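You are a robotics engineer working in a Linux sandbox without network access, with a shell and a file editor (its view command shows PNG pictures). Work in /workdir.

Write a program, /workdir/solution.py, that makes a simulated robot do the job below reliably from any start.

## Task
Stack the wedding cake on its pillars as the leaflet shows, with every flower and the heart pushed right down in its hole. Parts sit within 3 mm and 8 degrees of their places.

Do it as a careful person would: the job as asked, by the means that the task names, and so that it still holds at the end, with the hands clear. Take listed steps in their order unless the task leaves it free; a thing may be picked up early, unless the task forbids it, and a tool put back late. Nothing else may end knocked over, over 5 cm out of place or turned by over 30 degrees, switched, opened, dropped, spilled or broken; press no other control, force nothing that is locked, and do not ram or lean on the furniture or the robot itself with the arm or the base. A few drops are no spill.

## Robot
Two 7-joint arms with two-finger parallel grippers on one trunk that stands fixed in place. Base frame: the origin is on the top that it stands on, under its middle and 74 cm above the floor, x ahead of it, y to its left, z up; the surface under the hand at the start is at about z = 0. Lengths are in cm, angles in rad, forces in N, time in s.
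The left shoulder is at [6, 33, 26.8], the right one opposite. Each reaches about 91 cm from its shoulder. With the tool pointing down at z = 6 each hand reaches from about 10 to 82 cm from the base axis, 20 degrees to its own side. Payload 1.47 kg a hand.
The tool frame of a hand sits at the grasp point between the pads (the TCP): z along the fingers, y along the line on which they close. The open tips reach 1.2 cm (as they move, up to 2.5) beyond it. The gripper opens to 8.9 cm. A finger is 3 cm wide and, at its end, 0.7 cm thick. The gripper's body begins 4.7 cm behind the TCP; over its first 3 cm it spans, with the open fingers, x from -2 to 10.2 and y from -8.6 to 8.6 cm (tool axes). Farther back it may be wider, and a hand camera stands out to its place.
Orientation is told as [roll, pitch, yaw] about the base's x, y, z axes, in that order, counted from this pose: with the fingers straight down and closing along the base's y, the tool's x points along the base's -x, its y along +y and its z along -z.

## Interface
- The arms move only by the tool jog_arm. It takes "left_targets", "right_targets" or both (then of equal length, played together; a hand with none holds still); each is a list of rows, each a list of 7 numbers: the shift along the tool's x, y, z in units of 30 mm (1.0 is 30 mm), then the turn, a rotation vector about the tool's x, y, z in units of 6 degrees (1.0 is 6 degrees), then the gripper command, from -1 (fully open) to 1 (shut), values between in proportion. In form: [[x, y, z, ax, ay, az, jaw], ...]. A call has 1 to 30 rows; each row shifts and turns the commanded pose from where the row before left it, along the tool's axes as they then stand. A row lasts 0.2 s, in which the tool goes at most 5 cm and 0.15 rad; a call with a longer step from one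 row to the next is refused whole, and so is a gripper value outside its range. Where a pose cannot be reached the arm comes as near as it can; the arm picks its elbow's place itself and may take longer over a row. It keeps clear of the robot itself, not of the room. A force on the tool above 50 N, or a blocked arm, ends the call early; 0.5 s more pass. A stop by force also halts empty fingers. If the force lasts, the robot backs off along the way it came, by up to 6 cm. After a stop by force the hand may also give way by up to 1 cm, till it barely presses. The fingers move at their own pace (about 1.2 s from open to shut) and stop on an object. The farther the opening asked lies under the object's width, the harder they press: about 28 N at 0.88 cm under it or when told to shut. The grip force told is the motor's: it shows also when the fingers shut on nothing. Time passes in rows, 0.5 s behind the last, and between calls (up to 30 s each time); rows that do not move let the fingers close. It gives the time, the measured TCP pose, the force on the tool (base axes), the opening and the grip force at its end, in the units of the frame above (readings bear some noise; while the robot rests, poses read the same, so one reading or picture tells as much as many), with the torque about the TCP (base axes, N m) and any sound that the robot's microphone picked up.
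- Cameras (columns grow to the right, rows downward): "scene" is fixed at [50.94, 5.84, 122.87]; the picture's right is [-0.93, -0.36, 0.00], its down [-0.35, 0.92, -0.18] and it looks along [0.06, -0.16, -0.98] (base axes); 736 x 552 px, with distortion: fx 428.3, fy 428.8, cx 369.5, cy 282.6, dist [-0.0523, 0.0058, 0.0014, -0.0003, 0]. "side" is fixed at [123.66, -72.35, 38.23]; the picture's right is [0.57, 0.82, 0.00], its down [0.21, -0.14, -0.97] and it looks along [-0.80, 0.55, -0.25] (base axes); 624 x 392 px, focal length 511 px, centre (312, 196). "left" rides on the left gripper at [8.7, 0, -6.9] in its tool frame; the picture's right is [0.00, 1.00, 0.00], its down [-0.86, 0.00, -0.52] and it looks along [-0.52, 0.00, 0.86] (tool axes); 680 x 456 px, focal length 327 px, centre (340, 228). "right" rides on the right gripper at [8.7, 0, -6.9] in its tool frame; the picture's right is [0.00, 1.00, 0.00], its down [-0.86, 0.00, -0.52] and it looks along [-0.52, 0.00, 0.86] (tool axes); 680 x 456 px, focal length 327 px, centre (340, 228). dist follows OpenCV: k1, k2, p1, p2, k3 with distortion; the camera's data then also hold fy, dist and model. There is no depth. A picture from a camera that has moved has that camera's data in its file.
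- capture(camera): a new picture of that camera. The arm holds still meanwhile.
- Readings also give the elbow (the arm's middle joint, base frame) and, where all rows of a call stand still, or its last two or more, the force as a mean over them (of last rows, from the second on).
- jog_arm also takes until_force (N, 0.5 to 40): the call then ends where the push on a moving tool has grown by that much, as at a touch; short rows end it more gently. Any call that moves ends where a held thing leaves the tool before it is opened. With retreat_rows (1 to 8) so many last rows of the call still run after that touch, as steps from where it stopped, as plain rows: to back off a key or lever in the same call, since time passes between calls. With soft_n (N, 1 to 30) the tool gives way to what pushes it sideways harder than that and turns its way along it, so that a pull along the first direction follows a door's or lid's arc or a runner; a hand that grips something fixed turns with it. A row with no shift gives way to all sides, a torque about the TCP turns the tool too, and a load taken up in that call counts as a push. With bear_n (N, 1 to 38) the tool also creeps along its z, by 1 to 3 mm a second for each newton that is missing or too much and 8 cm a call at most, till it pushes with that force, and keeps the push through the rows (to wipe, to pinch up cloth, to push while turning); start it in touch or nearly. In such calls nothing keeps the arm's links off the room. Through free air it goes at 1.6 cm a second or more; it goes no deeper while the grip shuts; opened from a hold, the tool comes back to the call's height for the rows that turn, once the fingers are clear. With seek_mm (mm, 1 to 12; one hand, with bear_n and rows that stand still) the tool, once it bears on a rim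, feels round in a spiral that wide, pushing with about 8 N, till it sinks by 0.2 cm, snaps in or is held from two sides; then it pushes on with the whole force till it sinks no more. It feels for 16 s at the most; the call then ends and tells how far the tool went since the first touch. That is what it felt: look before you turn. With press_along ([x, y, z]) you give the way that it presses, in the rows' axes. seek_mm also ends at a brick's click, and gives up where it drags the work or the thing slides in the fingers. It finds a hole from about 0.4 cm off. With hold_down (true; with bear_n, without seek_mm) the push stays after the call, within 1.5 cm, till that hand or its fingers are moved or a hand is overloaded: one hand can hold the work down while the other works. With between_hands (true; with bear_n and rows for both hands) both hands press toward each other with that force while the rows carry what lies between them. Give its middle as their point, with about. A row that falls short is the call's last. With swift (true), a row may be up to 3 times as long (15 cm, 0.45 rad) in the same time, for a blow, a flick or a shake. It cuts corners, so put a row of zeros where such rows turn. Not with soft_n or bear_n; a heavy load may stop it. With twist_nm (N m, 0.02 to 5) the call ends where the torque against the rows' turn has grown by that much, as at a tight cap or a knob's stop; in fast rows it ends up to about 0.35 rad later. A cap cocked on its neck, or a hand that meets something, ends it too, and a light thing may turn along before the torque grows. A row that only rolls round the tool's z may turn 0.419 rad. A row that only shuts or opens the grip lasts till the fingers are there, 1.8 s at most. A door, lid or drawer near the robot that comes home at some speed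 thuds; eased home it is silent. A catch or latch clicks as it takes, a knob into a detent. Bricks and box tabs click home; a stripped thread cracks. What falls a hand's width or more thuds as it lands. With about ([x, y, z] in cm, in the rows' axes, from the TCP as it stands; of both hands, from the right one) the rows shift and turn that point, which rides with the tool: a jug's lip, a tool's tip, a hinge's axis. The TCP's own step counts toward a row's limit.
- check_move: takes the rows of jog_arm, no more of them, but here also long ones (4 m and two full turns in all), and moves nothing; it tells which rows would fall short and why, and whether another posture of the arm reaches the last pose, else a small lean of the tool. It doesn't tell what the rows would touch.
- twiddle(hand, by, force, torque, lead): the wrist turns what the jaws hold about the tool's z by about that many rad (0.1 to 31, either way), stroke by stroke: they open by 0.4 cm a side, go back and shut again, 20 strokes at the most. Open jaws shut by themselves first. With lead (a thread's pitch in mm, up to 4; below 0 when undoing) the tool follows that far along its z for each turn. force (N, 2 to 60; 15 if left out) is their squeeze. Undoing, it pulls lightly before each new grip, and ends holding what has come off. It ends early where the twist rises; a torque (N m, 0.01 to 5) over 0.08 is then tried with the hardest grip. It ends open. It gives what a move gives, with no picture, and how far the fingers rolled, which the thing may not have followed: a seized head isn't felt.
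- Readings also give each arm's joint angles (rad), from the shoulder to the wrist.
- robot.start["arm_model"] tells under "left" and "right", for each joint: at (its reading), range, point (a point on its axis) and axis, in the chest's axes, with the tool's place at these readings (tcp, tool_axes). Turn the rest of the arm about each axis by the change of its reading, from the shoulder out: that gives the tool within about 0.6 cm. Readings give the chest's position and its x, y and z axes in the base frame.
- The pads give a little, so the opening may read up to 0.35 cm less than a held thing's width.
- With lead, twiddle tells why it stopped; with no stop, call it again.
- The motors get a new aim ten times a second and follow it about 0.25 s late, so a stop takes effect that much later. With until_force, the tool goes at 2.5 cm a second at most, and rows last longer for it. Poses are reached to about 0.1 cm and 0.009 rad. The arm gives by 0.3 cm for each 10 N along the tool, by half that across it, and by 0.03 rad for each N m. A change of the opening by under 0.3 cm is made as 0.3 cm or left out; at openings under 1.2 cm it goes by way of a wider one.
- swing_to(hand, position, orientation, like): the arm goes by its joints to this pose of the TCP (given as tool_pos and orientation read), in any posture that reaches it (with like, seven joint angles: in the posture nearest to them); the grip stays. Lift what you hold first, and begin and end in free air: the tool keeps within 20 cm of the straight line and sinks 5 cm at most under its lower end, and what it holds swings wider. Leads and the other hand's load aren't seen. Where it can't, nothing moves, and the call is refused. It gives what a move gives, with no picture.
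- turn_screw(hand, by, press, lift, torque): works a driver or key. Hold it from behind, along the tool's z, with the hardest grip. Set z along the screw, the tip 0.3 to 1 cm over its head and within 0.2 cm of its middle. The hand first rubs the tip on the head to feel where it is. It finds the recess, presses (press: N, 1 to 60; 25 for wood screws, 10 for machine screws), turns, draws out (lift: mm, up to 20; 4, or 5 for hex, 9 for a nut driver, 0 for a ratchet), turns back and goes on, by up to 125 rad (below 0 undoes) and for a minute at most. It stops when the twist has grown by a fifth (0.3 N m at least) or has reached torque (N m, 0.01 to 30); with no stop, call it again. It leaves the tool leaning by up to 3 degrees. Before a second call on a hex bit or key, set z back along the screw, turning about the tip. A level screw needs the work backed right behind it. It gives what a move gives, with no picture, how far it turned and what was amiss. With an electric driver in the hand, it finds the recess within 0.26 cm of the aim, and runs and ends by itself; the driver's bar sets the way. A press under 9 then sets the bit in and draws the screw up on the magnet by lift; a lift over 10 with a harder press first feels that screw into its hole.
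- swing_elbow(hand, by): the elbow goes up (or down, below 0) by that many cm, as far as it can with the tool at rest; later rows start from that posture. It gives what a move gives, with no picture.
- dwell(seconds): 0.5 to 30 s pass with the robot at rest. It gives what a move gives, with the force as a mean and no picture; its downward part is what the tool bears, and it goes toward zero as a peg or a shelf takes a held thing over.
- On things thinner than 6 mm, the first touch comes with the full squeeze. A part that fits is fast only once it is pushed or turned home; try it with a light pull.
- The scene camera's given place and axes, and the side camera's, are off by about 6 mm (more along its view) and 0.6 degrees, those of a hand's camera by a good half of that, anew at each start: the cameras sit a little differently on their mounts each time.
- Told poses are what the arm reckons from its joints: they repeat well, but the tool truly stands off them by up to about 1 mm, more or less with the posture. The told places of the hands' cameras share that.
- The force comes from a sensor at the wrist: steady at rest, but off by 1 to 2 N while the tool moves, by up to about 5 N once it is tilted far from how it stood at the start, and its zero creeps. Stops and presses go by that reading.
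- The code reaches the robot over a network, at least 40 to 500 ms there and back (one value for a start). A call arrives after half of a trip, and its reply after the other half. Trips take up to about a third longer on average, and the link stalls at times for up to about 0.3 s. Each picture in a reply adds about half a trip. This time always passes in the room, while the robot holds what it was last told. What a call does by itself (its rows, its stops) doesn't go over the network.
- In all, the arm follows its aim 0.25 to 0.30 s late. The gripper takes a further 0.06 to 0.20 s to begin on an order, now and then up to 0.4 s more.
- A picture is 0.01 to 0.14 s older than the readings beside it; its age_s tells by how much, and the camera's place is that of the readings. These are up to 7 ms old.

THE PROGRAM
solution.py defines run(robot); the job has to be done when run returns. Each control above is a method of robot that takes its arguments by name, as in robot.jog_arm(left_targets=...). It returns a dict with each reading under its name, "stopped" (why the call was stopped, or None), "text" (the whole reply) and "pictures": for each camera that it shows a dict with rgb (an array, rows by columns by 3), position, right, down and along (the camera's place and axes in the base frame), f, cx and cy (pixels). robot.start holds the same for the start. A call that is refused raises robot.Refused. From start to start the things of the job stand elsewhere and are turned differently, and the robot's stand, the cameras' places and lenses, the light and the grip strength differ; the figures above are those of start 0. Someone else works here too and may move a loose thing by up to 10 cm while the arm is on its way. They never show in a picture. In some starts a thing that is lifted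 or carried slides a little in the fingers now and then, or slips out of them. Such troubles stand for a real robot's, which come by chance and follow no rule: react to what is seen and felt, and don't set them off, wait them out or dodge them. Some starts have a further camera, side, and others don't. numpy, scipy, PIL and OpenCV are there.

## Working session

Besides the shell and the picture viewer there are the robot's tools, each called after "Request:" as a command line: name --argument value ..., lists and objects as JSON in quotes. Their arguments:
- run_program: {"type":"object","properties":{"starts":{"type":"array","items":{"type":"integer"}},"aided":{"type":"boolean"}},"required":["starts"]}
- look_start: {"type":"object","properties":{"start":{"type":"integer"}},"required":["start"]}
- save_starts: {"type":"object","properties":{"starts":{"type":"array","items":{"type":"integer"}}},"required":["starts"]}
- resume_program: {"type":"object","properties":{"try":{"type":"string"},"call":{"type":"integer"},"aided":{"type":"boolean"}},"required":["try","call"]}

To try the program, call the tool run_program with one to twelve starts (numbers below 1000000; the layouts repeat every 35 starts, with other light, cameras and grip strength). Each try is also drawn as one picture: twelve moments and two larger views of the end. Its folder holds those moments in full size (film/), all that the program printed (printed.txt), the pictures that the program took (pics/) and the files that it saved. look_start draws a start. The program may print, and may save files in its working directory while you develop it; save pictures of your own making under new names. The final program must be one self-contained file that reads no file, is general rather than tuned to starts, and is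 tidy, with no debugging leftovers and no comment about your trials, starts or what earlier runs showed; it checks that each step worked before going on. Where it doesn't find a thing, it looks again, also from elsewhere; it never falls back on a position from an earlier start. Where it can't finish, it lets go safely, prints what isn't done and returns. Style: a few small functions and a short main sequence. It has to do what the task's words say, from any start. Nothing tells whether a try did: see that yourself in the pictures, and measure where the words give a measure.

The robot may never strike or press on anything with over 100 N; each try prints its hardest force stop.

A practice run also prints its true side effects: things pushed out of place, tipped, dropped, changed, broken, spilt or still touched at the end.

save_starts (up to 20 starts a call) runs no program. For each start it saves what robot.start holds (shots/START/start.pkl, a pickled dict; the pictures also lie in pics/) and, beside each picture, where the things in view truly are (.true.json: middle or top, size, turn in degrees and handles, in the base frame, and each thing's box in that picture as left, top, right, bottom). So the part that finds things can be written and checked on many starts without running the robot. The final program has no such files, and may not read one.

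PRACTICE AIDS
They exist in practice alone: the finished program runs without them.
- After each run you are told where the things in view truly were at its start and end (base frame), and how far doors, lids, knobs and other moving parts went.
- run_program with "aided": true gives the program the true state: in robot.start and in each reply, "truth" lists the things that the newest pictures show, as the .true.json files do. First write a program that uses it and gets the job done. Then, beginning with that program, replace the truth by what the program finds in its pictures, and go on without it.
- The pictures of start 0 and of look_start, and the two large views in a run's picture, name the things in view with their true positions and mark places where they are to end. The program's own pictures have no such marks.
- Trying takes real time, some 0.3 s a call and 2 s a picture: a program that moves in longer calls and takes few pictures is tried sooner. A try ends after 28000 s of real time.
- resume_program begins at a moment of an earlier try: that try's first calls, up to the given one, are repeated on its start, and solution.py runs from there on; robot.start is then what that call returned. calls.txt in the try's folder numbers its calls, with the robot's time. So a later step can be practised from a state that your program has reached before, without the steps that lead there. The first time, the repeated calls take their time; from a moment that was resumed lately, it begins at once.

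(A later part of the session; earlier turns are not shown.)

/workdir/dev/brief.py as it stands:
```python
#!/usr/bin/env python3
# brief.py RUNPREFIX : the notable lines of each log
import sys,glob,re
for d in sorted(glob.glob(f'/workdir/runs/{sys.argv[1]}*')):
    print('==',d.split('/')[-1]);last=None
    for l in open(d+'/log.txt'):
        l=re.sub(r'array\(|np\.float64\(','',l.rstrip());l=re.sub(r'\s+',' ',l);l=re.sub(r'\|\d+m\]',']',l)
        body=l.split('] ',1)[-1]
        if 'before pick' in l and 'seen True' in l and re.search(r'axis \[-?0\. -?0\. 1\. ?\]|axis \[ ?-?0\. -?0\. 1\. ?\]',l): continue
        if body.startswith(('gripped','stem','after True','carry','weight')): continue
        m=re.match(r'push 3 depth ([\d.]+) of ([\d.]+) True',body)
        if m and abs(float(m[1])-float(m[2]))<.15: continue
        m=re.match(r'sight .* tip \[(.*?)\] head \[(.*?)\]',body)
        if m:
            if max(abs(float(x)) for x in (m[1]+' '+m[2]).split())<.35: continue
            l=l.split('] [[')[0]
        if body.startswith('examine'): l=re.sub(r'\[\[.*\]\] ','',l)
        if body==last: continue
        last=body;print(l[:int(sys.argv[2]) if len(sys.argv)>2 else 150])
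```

```bash
cd /workdir; python3 dev/brief.py 013 | head -150
```

```text
== 013_start17
[11|p5|18s] leaflet 3 349 slope 1.69 width 40.0 top 28.4 -144.0
[25|p12|48s] survey [(65.06, -28.32, 135.1), (46.86, -6.31, 21.5), (20.45, 8.66, 12.2), (23.91, 28.63, 12.3)] {11, 14, 15}
[39|p15|74s] push 3 depth 0.46 of 2.4 True [-0.1 0.1 0. ] 3.34
[40|p15|76s] push 6 depth 2.34 of 2.4 True [-0.7 0.2 0.7] 3.34
[65|p21|118s] REFUSED swing_to it found no way there; nothing moved [51.4 -0.5 15.9] [ 0.62 0.36 -0. 1.77 0. 1.01 0.62]
[73|p21|133s] RETRY Trouble('the right arm cannot swing there')
[77|p23|139s] stock [0, 1, 2, 3, 4, 5, 8, 9, 10, 12, 13] [0, 2] [ 65. -28.3] [46.9 -6.3]
[77|p23|139s] REFUSED swing_to it found no way there; nothing moved [51.4 -0.4 15.9] [ 0.62 0.36 -0. 1.77 0. 1.01 0.62]
[85|p23|158s] RETRY Trouble('the right arm cannot swing there')
[89|p25|164s] stock [0, 1, 2, 3, 4, 5, 8, 9, 10, 12, 13] [0, 2] [ 65. -28.3] [46.3 -6. ]
[89|p25|164s] REFUSED swing_to it found no way there; nothing moved [51.4 -0.5 15.9] [ 0.62 0.36 -0. 1.78 0. 1.01 0.62]
[97|p25|182s] RETRY Trouble('the right arm cannot swing there')
[101|p27|187s] stock [0, 1, 2, 3, 4, 5, 8, 9, 10, 12, 13] [0, 2] [ 65. -28.3] [46.7 -6.2]
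[101|p27|187s] REFUSED swing_to it found no way there; nothing moved [51.4 -0.5 15.9] [ 0.62 0.36 -0. 1.77 0. 1.01 0.62]
[109|p27|204s] RETRY Trouble('the right arm cannot swing there')
[113|p29|211s] stock [0, 1, 2, 3, 4, 5, 8, 9, 10, 12, 13] [0, 2] [ 65. -28.3] [46.9 -6.3]
[113|p29|211s] REFUSED swing_to it found no way there; nothing moved [51.4 -0.4 15.9] [ 0.62 0.36 -0. 1.77 0. 1.01 0.62]
[121|p29|229s] RETRY Trouble('the right arm cannot swing there')
[121|p29|229s] TROUBLE the right arm cannot swing there
[124|p29|241s] laid down [ 49. -36.3 2.2] [-0.48 0.82 -0.31] tilt -72.0 drop 0.15
[128|p29|251s] end
== 013_start28
[10|p5|13s] leaflet 3 365 slope 1.74 width 39.8 top 28.9 -128.0
[24|p12|38s] survey [(64.99, -28.16, 135.1), (42.66, -9.94, 13.1), (22.74, 6.73, 16.9), (24.57, 26.92, 16.9)] {11, 14}
[38|p15|61s] push 3 depth 0.52 of 2.4 True [ 0.1 -0.3 0.1] 3.28
[39|p15|63s] push 6 depth 2.35 of 2.4 True [-0.3 -0.4 0.8] 3.28
[64|p21|98s] REFUSED swing_to it found no way there; nothing moved [48.2 -4.8 15.7] [ 0.59 0.2 0. 2.01 -0. 0.94 0.59]
[72|p21|110s] RETRY Trouble('the right arm cannot swing there')
[76|p23|114s] stock [0, 1, 2, 3, 4, 5, 8, 9, 10, 12, 13, 15] [0, 2] [ 65. -28.2] [ 42.7 -10. ]
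[76|p23|114s] REFUSED swing_to it found no way there; nothing moved [48.2 -4.9 15.7] [ 0.59 0.2 0. 2.01 -0. 0.94 0.59]
[84|p23|125s] RETRY Trouble('the right arm cannot swing there')
[88|p25|130s] stock [0, 1, 2, 3, 4, 5, 8, 9, 10, 12, 13, 15] [0, 2] [ 65. -28.2] [ 42.7 -10. ]
[88|p25|130s] REFUSED swing_to it found no way there; nothing moved [48.2 -4.9 15.7] [ 0.59 0.2 0. 2.01 -0. 0.94 0.59]
[96|p25|143s] RETRY Trouble('the right arm cannot swing there')
[100|p27|148s] stock [0, 1, 2, 3, 4, 5, 8, 9, 10, 12, 13, 15] [0, 2] [ 65. -28.2] [ 42.7 -10. ]
[100|p27|148s] REFUSED swing_to it found no way there; nothing moved [48.2 -4.9 15.7] [ 0.59 0.2 0. 2.01 -0. 0.94 0.59]
[108|p27|160s] RETRY Trouble('the right arm cannot swing there')
[112|p29|164s] stock [0, 1, 2, 3, 4, 5, 8, 9, 10, 12, 13, 15] [0, 2] [ 65. -28.2] [ 42.6 -10. ]
[112|p29|164s] REFUSED swing_to it found no way there; nothing moved [48.2 -4.9 15.7] [ 0.59 0.2 0. 2.01 -0. 0.94 0.59]
[122|p31|176s] sight large rose tip [-0.16 0.06 -0.87] head [ 0.02 0.12 -0.87
[126|p33|179s] sight large rose tip [ 0.04 0.08 -0.4 ] head [-0.01 -0.12 -0.4 
[128|p33|183s] push 3 depth 1.37 of 1.36 False [-0.1 0.1 -0.3] 3.2
[134|p34|190s] press 4 proud -0.02
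[178|p45|256s] push 3 depth 7.26 of 7.45 True [-0.6 -1.3 -0.7] 2.24
[179|p45|257s] push 6 depth 7.55 of 7.45 True [-0.1 -1.1 -0.1] 2.24
[185|p47|262s] checked bottom tier [0, 1, 2, 3, 4, 5] [] [42.82 -9.96 0. ] 12.2
[195|p49|280s] forces [[ 0.4, 1. , -0.3]), [ 0. , -0.9, 0. ])]
[198|p49|284s] forces [[ 4. , 2.8, -2.5]), [-3.3, -2.9, -2.1])]
[202|p49|294s] forces [[ 4.3, 2.7, -2.3]), [-4. , -2.3, -1.9])]
[204|p49|296s] forces [[ 4.1, 2.6, -2.1]), [-4.1, -3. , -1.3])]
[210|p50|305s] placed True True [-0.12 0.02 0. ] 0.4
[214|p51|311s] spotted
[216|p52|314s] spotted ('purple', 62.0, -44.0, 4.0) ('yellow', 76.0, -18.0, 1.0)
[222|p55|324s] examine small rose ([ 62.55, -43.78, 3.65]), [-0., -0., -1.]))
[232|p58|337s] sight small rose tip [-0.11 -0.05 -0.39] head [-0.08 0.03 -0.38
[234|p58|340s] push 3 depth 2.22 of 2.15 False [ 0.6 -1.5 -0.1] 2.68
[241|p59|348s] press 4 proud -0.07
[322|p80|457s] checked middle tier [] [0] [ 47.32 -14.5 14.35] 54.3
[326|p81|463s] spotted ('yellow', 76.0, -18.0, 1.0)
[332|p84|470s] spotted ('yellow', 76.0, -18.0, 1.0) ('purple', 47.0, -7.0, 22.0)
[339|p87|482s] examine small rose None
[342|p88|486s] spotted ('yellow', 76.0, -18.0, 1.0) ('purple', 47.0, -7.0, 22.0)
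[350|p91|500s] examine small rose None
[353|p92|504s] spotted ('yellow', 76.0, -18.0, 1.0)
[356|p93|509s] spotted ('yellow', 76.0, -18.0, 1.0) ('purple', 47.0, -6.0, 22.0) ('purple', 38.0, -9.0, 22.0)
[362|p96|519s] examine small rose None
[370|p99|533s] examine small rose None
[370|p99|533s] RETRY Trouble('a small rose is nowhere to be seen')
[379|p101|550s] press 4 proud -0.06
[380|p101|551s] stock [12, 13, 15] [0, 1, 2, 3, 4, 5] [ 65. -28.1] [ 42.8 -10.1]
[387|p104|560s] TROUBLE the middle tier is not in sight
[389|p104|566s] end
== 013_start5
[10|p5|14s] leaflet 3 270 slope 1.72 width 39.9 top 28.1 -147.0
[24|p12|40s] survey [(65.04, -28.18, 135.2), (49.21, -6.09, 15.0), (22.24, 6.86, 15.4), (24.58, 26.93, 15.1)] {15}
[63|p21|95s] REFUSED swing_to it found no way there; nothing moved [54.5 -0.8 15.7] [ 0.59 0.44 -0. 1.66 0. 1.04 0.59]
[71|p21|108s] RETRY Trouble('the right arm cannot swing there')
[75|p23|112s] stock [0, 1, 2, 3, 4, 5, 8, 9, 10, 11, 12, 13, 14] [0, 2] [ 65. -28.3] [49.2 -6.1]
[75|p23|112s] REFUSED swing_to it found no way there; nothing moved [54.6 -0.8 15.7] [ 0.59 0.44 -0. 1.66 0. 1.04 0.59]
[83|p23|124s] RETRY Trouble('the right arm cannot swing there')
[87|p25|128s] stock [0, 1, 2, 3, 4, 5, 8, 9, 10, 11, 12, 13, 14] [0, 2] [ 65.1 -28.2] [49.3 -6.1]
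[87|p25|128s] REFUSED swing_to it found no way there; nothing moved [54.6 -0.8 15.7] [ 0.58 0.44 -0. 1.66 0. 1.04 0.58]
[95|p25|140s] RETRY Trouble('the right arm cannot swing there')
[99|p27|144s] stock [0, 1, 2, 3, 4, 5, 8, 9, 10, 11, 12, 13, 14] [0, 2] [ 65. -28.2] [49.3 -6.1]
[99|p27|144s] REFUSED swing_to it found no way there; nothing moved [54.6 -0.8 15.7] [ 0.58 0.44 -0. 1.66 0. 1.04 0.58]
[107|p27|157s] RETRY Trouble('the right arm cannot swing there')
[111|p29|162s] stock [0, 1, 2, 3, 4, 5, 8, 9, 10, 11, 12, 13, 14] [0, 2] [ 65. -28.2] [49.2 -6.1]
[111|p29|162s] REFUSED swing_to it found no way there; nothing moved [54.6 -0.8 15.7] [ 0.59 0.44 -0. 1.66 0. 1.04 0.59]
[119|p29|175s] RETRY Trouble('the right arm cannot swing there')
[119|p29|175s] TROUBLE the right arm cannot swing there
[119|p29|175s] REFUSED swing_to it found no way there; nothing moved [ 38.7 -23.3 11.9] [-0.51 -1.01 1.59 2.94 -0.86 0.33 2.43]
[124|p29|186s] laid down [ 40. -24. 2.2] [ 0.82 -0.48 -0.31] tilt -72.0 drop 0.15
[128|p29|195s] end
== 013_start7
[10|p5|16s] leaflet 3 303 slope 1.73 width 39.7 top 27.9 -146.0
[24|p12|44s] survey [(65.0, -28.41, 134.9), (43.62, -8.33, 16.0), (22.54, 5.81, 12.2), (26.0, 25.79, 12.0)] {14}
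[64|p21|110s] REFUSED swing_to it found no way there; nothing moved [48.8 -2.9 15.7] [ 0.61 0.25 0. 1.94 -0.01 0.95 0.62]
[72|p21|125s] RETRY Trouble('the right arm cannot swing there')
[76|p23|131s] stock [0, 1, 2, 3, 4, 5, 8, 9, 10, 11, 12, 13, 15] [0, 2] [ 65. -28.4] [43.6 -8.4]
[76|p23|131s] REFUSED swing_to it found no way there; nothing moved [48.8 -3. 15.7] [ 0.61 0.25 0. 1.94 -0.01 0.95 0.62]
[84|p23|145s] RETRY Trouble('the right arm cannot swing there')
[88|p25|149s] stock [0, 1, 2, 3, 4, 5, 8, 9, 10, 11, 12, 13, 15] [0, 2] [ 65. -28.4] [43.6 -8.3]
[88|p25|149s] REFUSED swing_to it found no way there; nothing moved [48.7 -3. 15.7] [ 0.62 0.25 0. 1.94 -0.01 0.95 0.62]
[96|p25|164s] RETRY Trouble('the right arm cannot swing there')
[100|p27|169s] stock [0, 1, 2, 3, 4, 5, 8, 9, 10, 11, 12, 13, 15] [0, 2] [ 65. -28.4] [43.6 -8.3]
[100|p27|169s] REFUSED swing_to it found no way there; nothing moved [48.8 -3. 15.7] [ 0.61 0.25 0. 1.94 -0.01 0.95 0.62]
[108|p27|180s] RETRY Trouble('the right arm cannot swing there')
[112|p29|186s] stock [0, 1, 2, 3, 4, 5, 8, 9, 10, 11, 12, 13, 15] [0, 2] [ 65. -28.4] [43.6 -8.3]
[112|p29|186s] REFUSED swing_to it found no way there; nothing moved [48.7 -3. 15.7] [ 0.61 0.25 0. 1.94 -0.01 0.95 0.62]
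[120|p29|199s] RETRY Trouble('the right arm cannot swing there')
[120|p29|199s] TROUBLE the right arm cannot swing there
[123|p29|209s] laid down [ 52. -38.4 2. ] [-0.46 0.77 -0.45] tilt -64.0 drop 0.15
[128|p29|220s] end
```

```bash
cd /workdir && wc -l src/*.py && cat src/a_kit.py src/b_arm.py
```

```text
  174 src/a_kit.py
  290 src/b_arm.py
  308 src/c_see.py
  111 src/d_world.py
  313 src/e_parts.py
  159 src/f_tiers.py
   38 src/g_run.py
   60 src/z_dev.py
 1453 total
"""Builds the pillared wedding cake that the leaflet shows. Lengths are in cm, angles in degrees."""
from contextlib import suppress
from dataclasses import dataclass, field
from functools import cache, cached_property
from itertools import combinations, permutations, product

import cv2
import numpy as np
from scipy.ndimage import map_coordinates
from scipy.optimize import least_squares
from scipy.spatial import Delaunay, cKDTree
from scipy.spatial.transform import Rotation

X, Y, UP = np.eye(3)


class Trouble(Exception):
    """A step could not be done."""


class Slip(Trouble):
    """The held part has left the hand."""


# ---------------------------------------------------------------- the kit

@dataclass(frozen=True)
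class Kind:
    """A sort of part that goes into a hole, tip first."""
    name: str
    colour: str
    length: float
    width: float    # where it is gripped
    head: float     # from its top to the middle of its head or cap
    bite: float     # how far the finger tips reach past that middle
    shank: float    # radius of its stem or shaft
    tip: float      # radius of the tapered end
    hole: float     # radius of its hole
    sink: float     # how deep it goes into a tier
    racked: float   # height of its tip in the rack


RED = Kind("large rose", "red", 4.7, 3.4, 0.85, 0.9, 0.33, 0.1, 0.35, 2.4, 1.2)
PURPLE = Kind("small rose", "purple", 4.3, 2.8, 0.65, 0.9, 0.33, 0.1, 0.35, 2.4, 1.2)
DAISY = Kind("daisy", "yellow", 4.0, 2.4, 0.45, 0.85, 0.33, 0.1, 0.35, 2.4, 1.2)
HEART = Kind("heart", "gold", 9.3, 0.65, 1.7, 1.5, 0.33, 0.1, 0.35, 2.4, 1.2)
LONG = Kind("long pillar", "white", 13.1, 2.25, 0.2, 2.7, 0.88, 0.45, 0.945, 7.45, 0.8)
SHORT = Kind("short pillar", "white", 11.5, 1.95, 0.2, 2.7, 0.72, 0.36, 0.78, 6.55, 0.8)
FLOWERS = (RED, PURPLE, DAISY)

RACK_TOP = 3.6
RACK_HALF = (11.8, 11.2)
RACK_SLOTS = [(kind, x, y) for y, row in ((8.4, (SHORT, LONG, LONG, LONG)), (2.8, (SHORT, RED, RED, RED)),
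                                          (-2.8, (SHORT, PURPLE, PURPLE, PURPLE)), (-8.4, (HEART, DAISY, DAISY, DAISY)))
              for x, kind in zip((9, 3, -3, -9), row)]
STAND_TOP = 4.0


def turn(axis, degrees):
    return Rotation.from_rotvec(np.multiply.outer(np.radians(degrees), axis)).as_matrix()


def heading(degrees):
    return turn(UP, degrees) @ X


def bearing(vector):
    return np.degrees(np.arctan2(vector[..., 1], vector[..., 0]))


def wrap(degrees, period=360):
    return (degrees + period / 2) % period - period / 2


def unit(vector):
    return vector / norm(vector)[..., None]


def norm(vector):
    return np.linalg.norm(vector, axis=-1)


def grid(*values):
    """Every combination of the values, as one array for each."""
    return [mesh.ravel().astype(float) for mesh in np.meshgrid(*values, indexing="ij")]


def ring(kind, radius, first):
    return [(kind, *radius * heading(first + 120 * k)[:2]) for k in range(3)]


def solid(at, low, high, radius=0.0, half=(0, 0), yaw=0.0):
    """An upright box with rounded corners; without `half` it is a cylinder."""
    return [at[0], at[1], low, high, radius, *half, np.radians(yaw)]


@dataclass(eq=False)
class Holder:
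    """A tier or the rack: a thing with holes for parts in its top."""
    name: str
    slots: list         # kind, x, y in its own frame
    height: float       # from its underside to its top
    radius: float = 0.0
    plate: float = 0.0  # radius of its plate
    base: np.ndarray = None
    yaw: float = 0.0
    front: float = 0.0  # the heart's direction in its own frame
    filled: set = field(default_factory=set)

    def hole(self, slot):
        return self.base + turn(UP, self.yaw) @ [*self.slots[slot][1:], self.height]

    def slots_for(self, kind):
        return [slot for slot, (wanted, _, _) in enumerate(self.slots) if wanted is kind]

    def part(self, slot):
        """The part of this slot as it stands when it is right down."""
        kind = self.slots[slot][0]
        depth = kind.sink if self.plate else self.height - kind.racked
        return Part(kind, self.hole(slot) - depth * UP, -UP, heading(self.yaw + self.front + 90))

    def body(self):
        low = self.base[2]
        if self.plate:
            return [solid(self.base, low, low + self.height, self.radius), solid(self.base, low, low + 1, self.plate)]
        return [solid(self.base, 0, self.height, 0, RACK_HALF, self.yaw), solid(self.base, 0, 0.6, 0.7, RACK_HALF, self.yaw)]

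    def solids(self):
        return self.body() + [piece for slot in self.filled for piece in self.part(slot).solids()]


@dataclass(eq=False)
class Part:
    """A part's pose, in the base frame or, while it is held, in the tool's."""
    kind: Kind
    tip: np.ndarray
    axis: np.ndarray            # from its top to its tip
    face: np.ndarray = None     # across the heart's faces

    def along(self, from_top):
        return self.tip - np.multiply.outer(self.kind.length - np.asarray(from_top), self.axis)

    @property
    def head(self):
        return self.along(self.kind.head)

    def moved(self, shift, rotation):
        return Part(self.kind, shift + rotation @ self.tip, rotation @ self.axis, rotation @ self.face)

    def balls(self):
        kind = self.kind
        shank = self.along(np.linspace(2, kind.length - kind.shank, 6))
        return np.r_[np.c_[shank, np.full(6, kind.shank)], [[*self.head, 2.3 if kind is HEART else kind.width / 2]]]

    def solids(self):
        kind, top = self.kind, self.along(0)
        if abs(self.axis[2]) < 0.7:
            rise = max(kind.width / 2, 0.5)
            return [solid((top + self.tip) / 2, self.head[2] - rise, self.head[2] + rise,
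                          2.4 if kind is HEART else rise, (kind.length / 2 - rise, 0), bearing(self.axis))]
        low, high = sorted((top[2], self.tip[2]))
        if kind is HEART:
            return [solid(top, low, high, 0.6, (0, 1.9), bearing(self.face))]
        return [solid(top, low, high, kind.width / 2)]


def new_kit():
    rack = Holder("rack", RACK_SLOTS, RACK_TOP)
    tiers = [Holder("bottom tier", ring(RED, 7.47, -90) + ring(LONG, 5.98, 90), 8.7, 10.0, 12.5),
             Holder("middle tier", ring(PURPLE, 5.16, -90) + ring(SHORT, 4.27, 90), 6.9, 7.5, 9.3),
             Holder("top tier", ring(DAISY, 3.08, -90) + [(HEART, 0, 0)], 6.2, 5.0, 6.8)]
    return rack, tiers


# ---------------------------------------------------------------- arms

FULL_GAP = 8.87
TOOL_DOWN = np.diag([-1.0, 1.0, -1.0])
CAMERA_AT = np.array([8.7, 0.0, -6.9])
CAMERA_SLANT = 31.1
SLACK = 1.2                 # how much wider than a part the fingers open
EMPTIED = "left the tool"   # a stop that may also come after letting go


def tool(yaw, tilt=0.0):
    """Fingers down, camera looking toward `yaw`; a positive tilt leans the fingers that way too."""
    return turn(UP, yaw) @ turn(Y, -np.asarray(tilt)) @ TOOL_DOWN


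def tip_reach(gap):
    """How far the finger tips stand beyond the TCP."""
    return 5.5 * np.sqrt(1 - ((gap / 2 - 0.9) / 5.5) ** 2) - 3


def hand_balls(gap):
    """The hand as balls (x, y, z, radius) in the tool's frame."""
    tip, balls = tip_reach(gap), []
    for side in (-1, 1):
        for back, out, radius, span in ((0.2, 0.2, 0.2, 1.3), (0.2, 0.5, 0.2, 1.3), (1.1, 0.4, 0.4, 1.1), (2.2, 0.7, 0.7, 0.8),
                                        (3.4, 1.0, 0.9, 0.7), (4.8, 1.7, 1.2, 0.5), (6.4, 2.2, 1.4, 0.5), (8.4, 2.4, 1.7, 0.4)):
            balls += [(x, side * (gap / 2 + out), tip - back, radius) for x in (-span, 0, span)]
        balls += [(0, side, -6.7, 2), (0, side * 3.2, -6.7, 2), (0, side * 2, -11, 3.5), (-4, side, -10.3, 1.5),
                  (-4, side, -13, 1.5), (7.9, side * 0.8, -8.2, 1.3), (9.4, side * 0.8, -7.4, 1.3)]
    return np.array(balls + [(5, 0, -10.5, 1.2), (0, 0, -15, 4.2), (0, 0, -20, 4.8), (0, 0, -25, 5.2)])


def lowest(rotations, balls):
    """How far below the TCP the balls reach, for each rotation of the tool."""
    return (balls[:, 3] - rotations[..., 2, :] @ balls[:, :3].T).max(-1)


def clearance(centres, radii, solids):
    """The least distance between the balls of each pose and the solids."""
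    x, y, low, high, radius, half_x, half_y, yaw = np.array(solids, np.float32).T
    centres = centres.astype(np.float32)[..., None]
    dx, dy, z = centres[..., 0, :] - x, centres[..., 1, :] - y, centres[..., 2, :]
    u = np.abs(dx * np.cos(yaw) + dy * np.sin(yaw)) - half_x
    v = np.abs(dy * np.cos(yaw) - dx * np.sin(yaw)) - half_y
    side = np.hypot(u.clip(0), v.clip(0)) + np.maximum(u, v).clip(None, 0) - radius
    level = np.maximum(low - z, z - high)
    distance = np.hypot(side.clip(0), level.clip(0)) + np.maximum(side, level).clip(None, 0)
    return (distance.min(-1) - radii).min(-1)


def hand_room(positions, rotations, gap, solids):
    balls = hand_balls(gap)
    return clearance(positions[:, None] + balls[:, :3] @ rotations.swapaxes(1, 2), balls[:, 3], solids)


def rows_between(start, goal, jaw, step, count=None):
    """The rows of jog_arm for a straight move."""
    (p0, r0), (p1, r1) = start, goal
    spin = Rotation.from_matrix(r0.T @ r1).as_rotvec(degrees=True)
    count = count or int(max(norm(p1 - p0) / step, norm(spin) / (2 * step))) + 1
    frames = [r0 @ Rotation.from_rotvec(spin * k / count, degrees=True).as_matrix() for k in range(count)]
    return [[*map(float, frame.T @ (p1 - p0) / count / 3), *map(float, spin / count / 6), jaw] for frame in frames]


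class Chain:
    """An arm's kinematics, for many postures at once."""

    def __init__(self, start, name):
        model, axes = start["arm_model"][name], np.array(start["chest axes"])
        self.zero = np.array(model["at"])
        self.points = np.array(model["point"]) @ axes + start["chest position"]
        self.axes = unit(np.array(model["axis"]) @ axes)
        self.tcp = np.array(model["tcp"]) @ axes + start["chest position"]
        self.frame = Rotation.from_matrix((np.array(model["tool_axes"]) @ axes).T).as_matrix()
        self.low, self.high = np.array(model["range"]).T + np.array([[0.05], [-0.05]])
        self.high[0] = 1.7      # the shoulder stays off the table's back panel
        self.low[3] = 0.3       # the elbow stays a little bent
        self.low[6], self.high[6] = -2.7, 2.7

    def forward(self, q):
        """Tool positions and rotations, and the joints' points and axes."""
        rotation, shift, points, axes = np.tile(np.eye(3), (len(q), 1, 1)), np.zeros((len(q), 3)), [], []
        for point, axis, angle in zip(self.points, self.axes, (q - self.zero).T):
            points.append(rotation @ point + shift)
            axes.append(rotation @ axis)
            rotation = rotation @ turn(axis, np.degrees(angle))
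            shift = points[-1] - rotation @ point
        return rotation @ self.tcp + shift, rotation @ self.frame, np.stack(points, 1), np.stack(axes, 1)

    def inverse(self, position, rotation, q, steps=30, elbow_up=0.0):
        """Postures near q for these poses, and whether each gets there."""
        for step in range(steps + 1):
            at, frame, points, axes = self.forward(q)
            error = np.c_[(position - at) / 30, Rotation.from_matrix(rotation @ frame.swapaxes(1, 2)).as_rotvec()]
            if step == steps:
                return q, norm(error) < 0.004
            jacobian = np.concatenate([np.cross(axes, at[:, None] - points) / 30, axes], 2)
            undo = jacobian @ np.linalg.inv(jacobian.swapaxes(1, 2) @ jacobian + 5e-4 * np.eye(6))
            wish = -q * [0, 0, 1, 0, 0.1, 0, 0] * elbow_up * (step < steps - 8)
            change = wish + np.einsum("nij,nj->ni", undo, error - np.einsum("nij,ni->nj", jacobian, wish))
            q = np.clip(q + change / np.maximum(1, np.abs(change).max(1) / 0.4)[:, None], self.low, self.high)

    def postures(self, position, rotation, side):
        """The most natural posture for each pose, and its awkwardness (inf where there is none)."""
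        swivel = side * np.radians(bearing(position - 24 * rotation[:, :, 2] - self.points[0]))
        seeds = np.array([[[q1, 0.1, 0, 1.6, q5, 1.2, q7] for q1 in swivel]
                          for q5, q7 in ((0, 0), (0, 2), (0, -2), (1.5, 0), (-1.5, 0))])
        count = len(seeds)
        q, reached = self.inverse(np.tile(position, (count, 1)), np.tile(rotation, (count, 1, 1)), seeds.reshape(-1, 7), 36, 0.5)
        cost = np.abs(q[:, 2]) + 0.2 * np.abs(q[:, 4]) + (np.abs(q[:, 6]) - 1.8).clip(0) + (0.7 - q[:, 3]).clip(0)
        cost = np.where(reached, cost, np.inf).reshape(count, -1)
        return q.reshape(count, -1, 7)[cost.argmin(0), np.arange(len(position))], cost.min(0)


class Arm:
    """One arm: its readings, its moves, and the choice of poses that keep clear of things."""

    def __init__(self, world, name):
        self.world, self.name = world, name
        self.side = 1 if name == "right" else -1
        self.chain = Chain(world.robot.start, name)
        self.shoulder = self.chain.points[0]
        self.asked = FULL_GAP
        self.load = None

    def read(self, what):
        return np.array(self.world.state[f"{self.name}_{what}"])

    @property
    def pose(self):
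        return self.read("tool_pos"), Rotation.from_euler("xyz", self.read("orientation")).as_matrix() @ TOOL_DOWN

    @property
    def gap(self):
        return float(self.read("finger_gap"))

    @property
    def jaw(self):
        return float(np.clip(1 - 2 * self.asked / FULL_GAP, -1, 1))

    def facing(self, point):
        """The tool's yaw that leaves the wrist in the middle of its range at this point."""
        return bearing(self.shoulder - point)

    def body(self, q):
        """Centres and radii of the balls of hand, load and links in each posture."""
        position, rotation, points, _ = self.chain.forward(q)
        balls = np.r_[hand_balls(self.gap), self.load.balls()] if self.load else hand_balls(self.gap)
        links = np.concatenate([np.linspace(points[:, 3], points[:, 4], 5, axis=1), points[:, 2:3]], 1)
        return (np.concatenate([position[:, None] + balls[:, :3] @ rotation.swapaxes(1, 2), links], 1),
                np.r_[balls[:, 3], np.full(6, 6.0)])

    def solids(self):
        (centres,), radii = self.body(self.read("joint angles")[None])
        balls = [*zip(centres, radii), ((centres[-1] + self.shoulder) / 2, 7)]
        return [solid(at, at[2] - radius, at[2] + radius, radius) for at, radius in balls if radius > 0.75]

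    def obstacles(self, without=None):
        return self.world.solids(without) + self.world.other(self).solids()

    def choose(self, positions, rotations, costs, back, gap, solids, least=0.1, wanted=1.2):
        """The best of these poses, each entered from `back` above it: its index and entry posture."""
        best, order = (np.inf,), np.argsort(costs)[:np.isfinite(costs).sum()]
        for batch in np.split(order, range(50, len(order), 100)):
            if not len(batch) or best[0] < costs[batch[0]] + 1:
                break
            room = np.min([hand_room(positions[batch] + rise * UP, rotations[batch], gap, solids) for rise in {0, back / 3, back}], 0)
            batch, room = batch[room > least], room[room > least]
            if len(batch):
                q, awkward = self.chain.postures(positions[batch], rotations[batch], self.side)
                links = clearance(self.body(q)[0][:, -6:], 6.0, solids)
                q, reached = self.chain.inverse(positions[batch] + back * UP, rotations[batch], q, 10)
                total = np.where(reached & (links > 0), costs[batch] + awkward + 2 * (wanted - np.minimum(room, links)).clip(0), np.inf)
                best = min(best, (total.min(), batch[total.argmin()], q[total.argmin()]), key=lambda option: option[0])
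        if np.isinf(best[0]):
            raise Trouble(f"the {self.name} hand has no room or reach there")
        return best[1:]

    def detours(self, start, goal):
        """Postures above and around the direct way."""
        seeds = np.repeat(np.linspace(start, goal, 3), 4, 0)
        position, rotation, _, _ = self.chain.forward(seeds)
        raised, _ = self.chain.inverse(position + np.outer(np.tile([5, 11, 19, 30], 3), UP), rotation, seeds, 12)
        high = [[q[0] + swivel, -0.5, 0, 1.7, 0, 1.5, q[6]] for q in (start, goal) for swivel in (0, -0.4)]
        aside = [q + [swivel, -0.15, 0, 0, 0, 0, 0] for q in (start, goal) for swivel in (-0.25, 0.25)]
        return np.clip([*raised, *high, *aside], self.chain.low, self.chain.high)

    def route(self, goal, refused):
        """The shortest list of postures that leads to `goal` clear of everything and of those refused."""
        start, solids, shares = self.read("joint angles"), self.obstacles(), np.linspace(0, 1, 21)
        nodes = np.array([start, goal] + [q for q in self.detours(start, goal) if all(norm(q - other) > 0.25 for other in refused)])
        room = clearance(*self.body(nodes), solids)

        @cache
        def tightness(a, b):
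            spare = clearance(*self.body(np.linspace(nodes[a], nodes[b], len(shares))), solids)
            wanted = np.minimum(2.5, np.minimum(room[a] + 8 * shares if a == 0 else 9, room[b] + 8 * (1 - shares) if b == 1 else 9))
            return 4 * (wanted - spare).max().clip(0) if spare.min() > min(room[a], room[b], 0.8) - 0.2 else np.inf

        def length(path):
            return sum(0.5 + norm(nodes[a] - nodes[b]) for a, b in zip(path, path[1:]))

        best = (np.inf,)
        for path in sorted(((0, *via, 1) for count in (0, 1, 2) for via in permutations(np.flatnonzero(room[2:] > 0.8) + 2, count)), key=length):
            if length(path) + tightness(*path[:2]) + tightness(*path[-2:]) * (len(path) > 2) < best[0]:
                best = min(best, (length(path) + sum(tightness(*leg) for leg in zip(path, path[1:])), path))
        if np.isinf(best[0]):
            raise Trouble(f"the {self.name} hand finds no clear way")
        return nodes[list(best[1][1:])]

    def move(self, control, **arguments):
        """Makes one moving call; tells why it stopped, if it did."""
        stopped = self.world.call(control, **arguments)["stopped"] or ""
        if self.load and self.gap < max(self.asked, 0) + 0.2:
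            part, self.load = self.load.moved(*self.pose), None
            raise Slip(f"a {part.kind.name} slipped out of the hand")
        return stopped

    def swing(self, q, pose=None, splits=2):
        """Goes to a posture by the joints; tells whether the robot agreed."""
        position, rotation = pose or [value[0] for value in self.chain.forward(q[None])[:2]]
        orientation = Rotation.from_matrix(rotation @ TOOL_DOWN).as_euler("xyz")
        for _ in range(2):
            try:
                stopped = self.move("swing_to", hand=self.name, position=position.tolist(), orientation=orientation.tolist(), like=q.tolist())
            except self.world.robot.Refused:
                return splits and self.swing((q + self.read("joint angles")) / 2, None, splits - 1) and self.swing(q, pose, splits - 1)
            if EMPTIED not in stopped:
                break
        if stopped and norm(self.pose[0] - position) > 1:
            raise Trouble(f"the {self.name} arm was stopped on its way")
        return True

    def travel(self, position, rotation, q):
        """Goes to a pose round whatever is in the way."""
        refused = []
        while norm(self.pose[0] - position) > 0.3 or norm(q - self.read("joint angles")) > 0.1:
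            *vias, goal = self.route(q, refused)
            blocked = next((via for via in vias if not self.swing(via)), None)
            if blocked is None and self.swing(goal, (position, rotation)):
                return
            refused.append(goal if blocked is None else blocked)
            if len(refused) > 2:
                raise Trouble(f"the {self.name} arm cannot swing there")

    def jog(self, position, rotation=None, step=2.5, **guard):
        """Moves straight; tells whether it met something."""
        for _ in range(4):
            rows = rows_between(self.pose, (position, self.pose[1] if rotation is None else rotation), self.jaw, step)
            stopped = self.move("jog_arm", **{f"{self.name}_targets": rows[:30]}, **guard)
            if EMPTIED not in stopped and (stopped or len(rows) <= 30):
                break
        return bool(stopped)

    def rise(self, by):
        self.jog(self.pose[0] + by * UP)

    def fingers(self, gap):
        if abs(gap - self.asked) > 0.15:
            self.asked = gap
            while EMPTIED in self.move("jog_arm", **{f"{self.name}_targets": [[0.0] * 6 + [self.jaw]]}):
                pass

    def let_go(self, rise):
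        self.load = None
        self.fingers(self.gap + SLACK)
        self.rise(rise)

    def aim_camera(self, at, distance, yaw, pitch):
        """Brings the hand's camera to look at a point, as nearly as it can from the way asked."""
        off_yaw, off_pitch, farther = grid(range(-90, 91, 15), (0, -12, 12, 25), (0, 6, 14))
        rotations = tool(yaw + off_yaw, 90 - pitch - off_pitch - CAMERA_SLANT)
        sights = rotations @ turn(Y, -CAMERA_SLANT) @ UP
        positions = at - rotations @ CAMERA_AT - sights * (distance + farther)[:, None]
        solids = self.obstacles()
        hidden = clearance(at - sights[:, None] * np.arange(4, distance, 1.5)[:, None], 0.5, solids) < 0
        costs = np.abs(off_yaw) / 30 + np.abs(off_pitch) / 15 + farther / 8 + 2 * hidden
        best, q = self.choose(positions, rotations, costs, 0, self.gap, solids, 2, 3.5)
        self.travel(positions[best], rotations[best], q)

    def look(self, at, distance, twist=0, pitch=85):
        self.aim_camera(at, distance, self.facing(at) + twist, pitch)
        return self.world.capture(self.name)

    def park(self):
        """Goes up and out to its own side."""
        at, rotation = self.shoulder + [34, -self.side * 3, 12], tool(180)
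        self.travel(at, rotation, self.chain.postures(at[None], rotation[None], self.side)[0][0])
```

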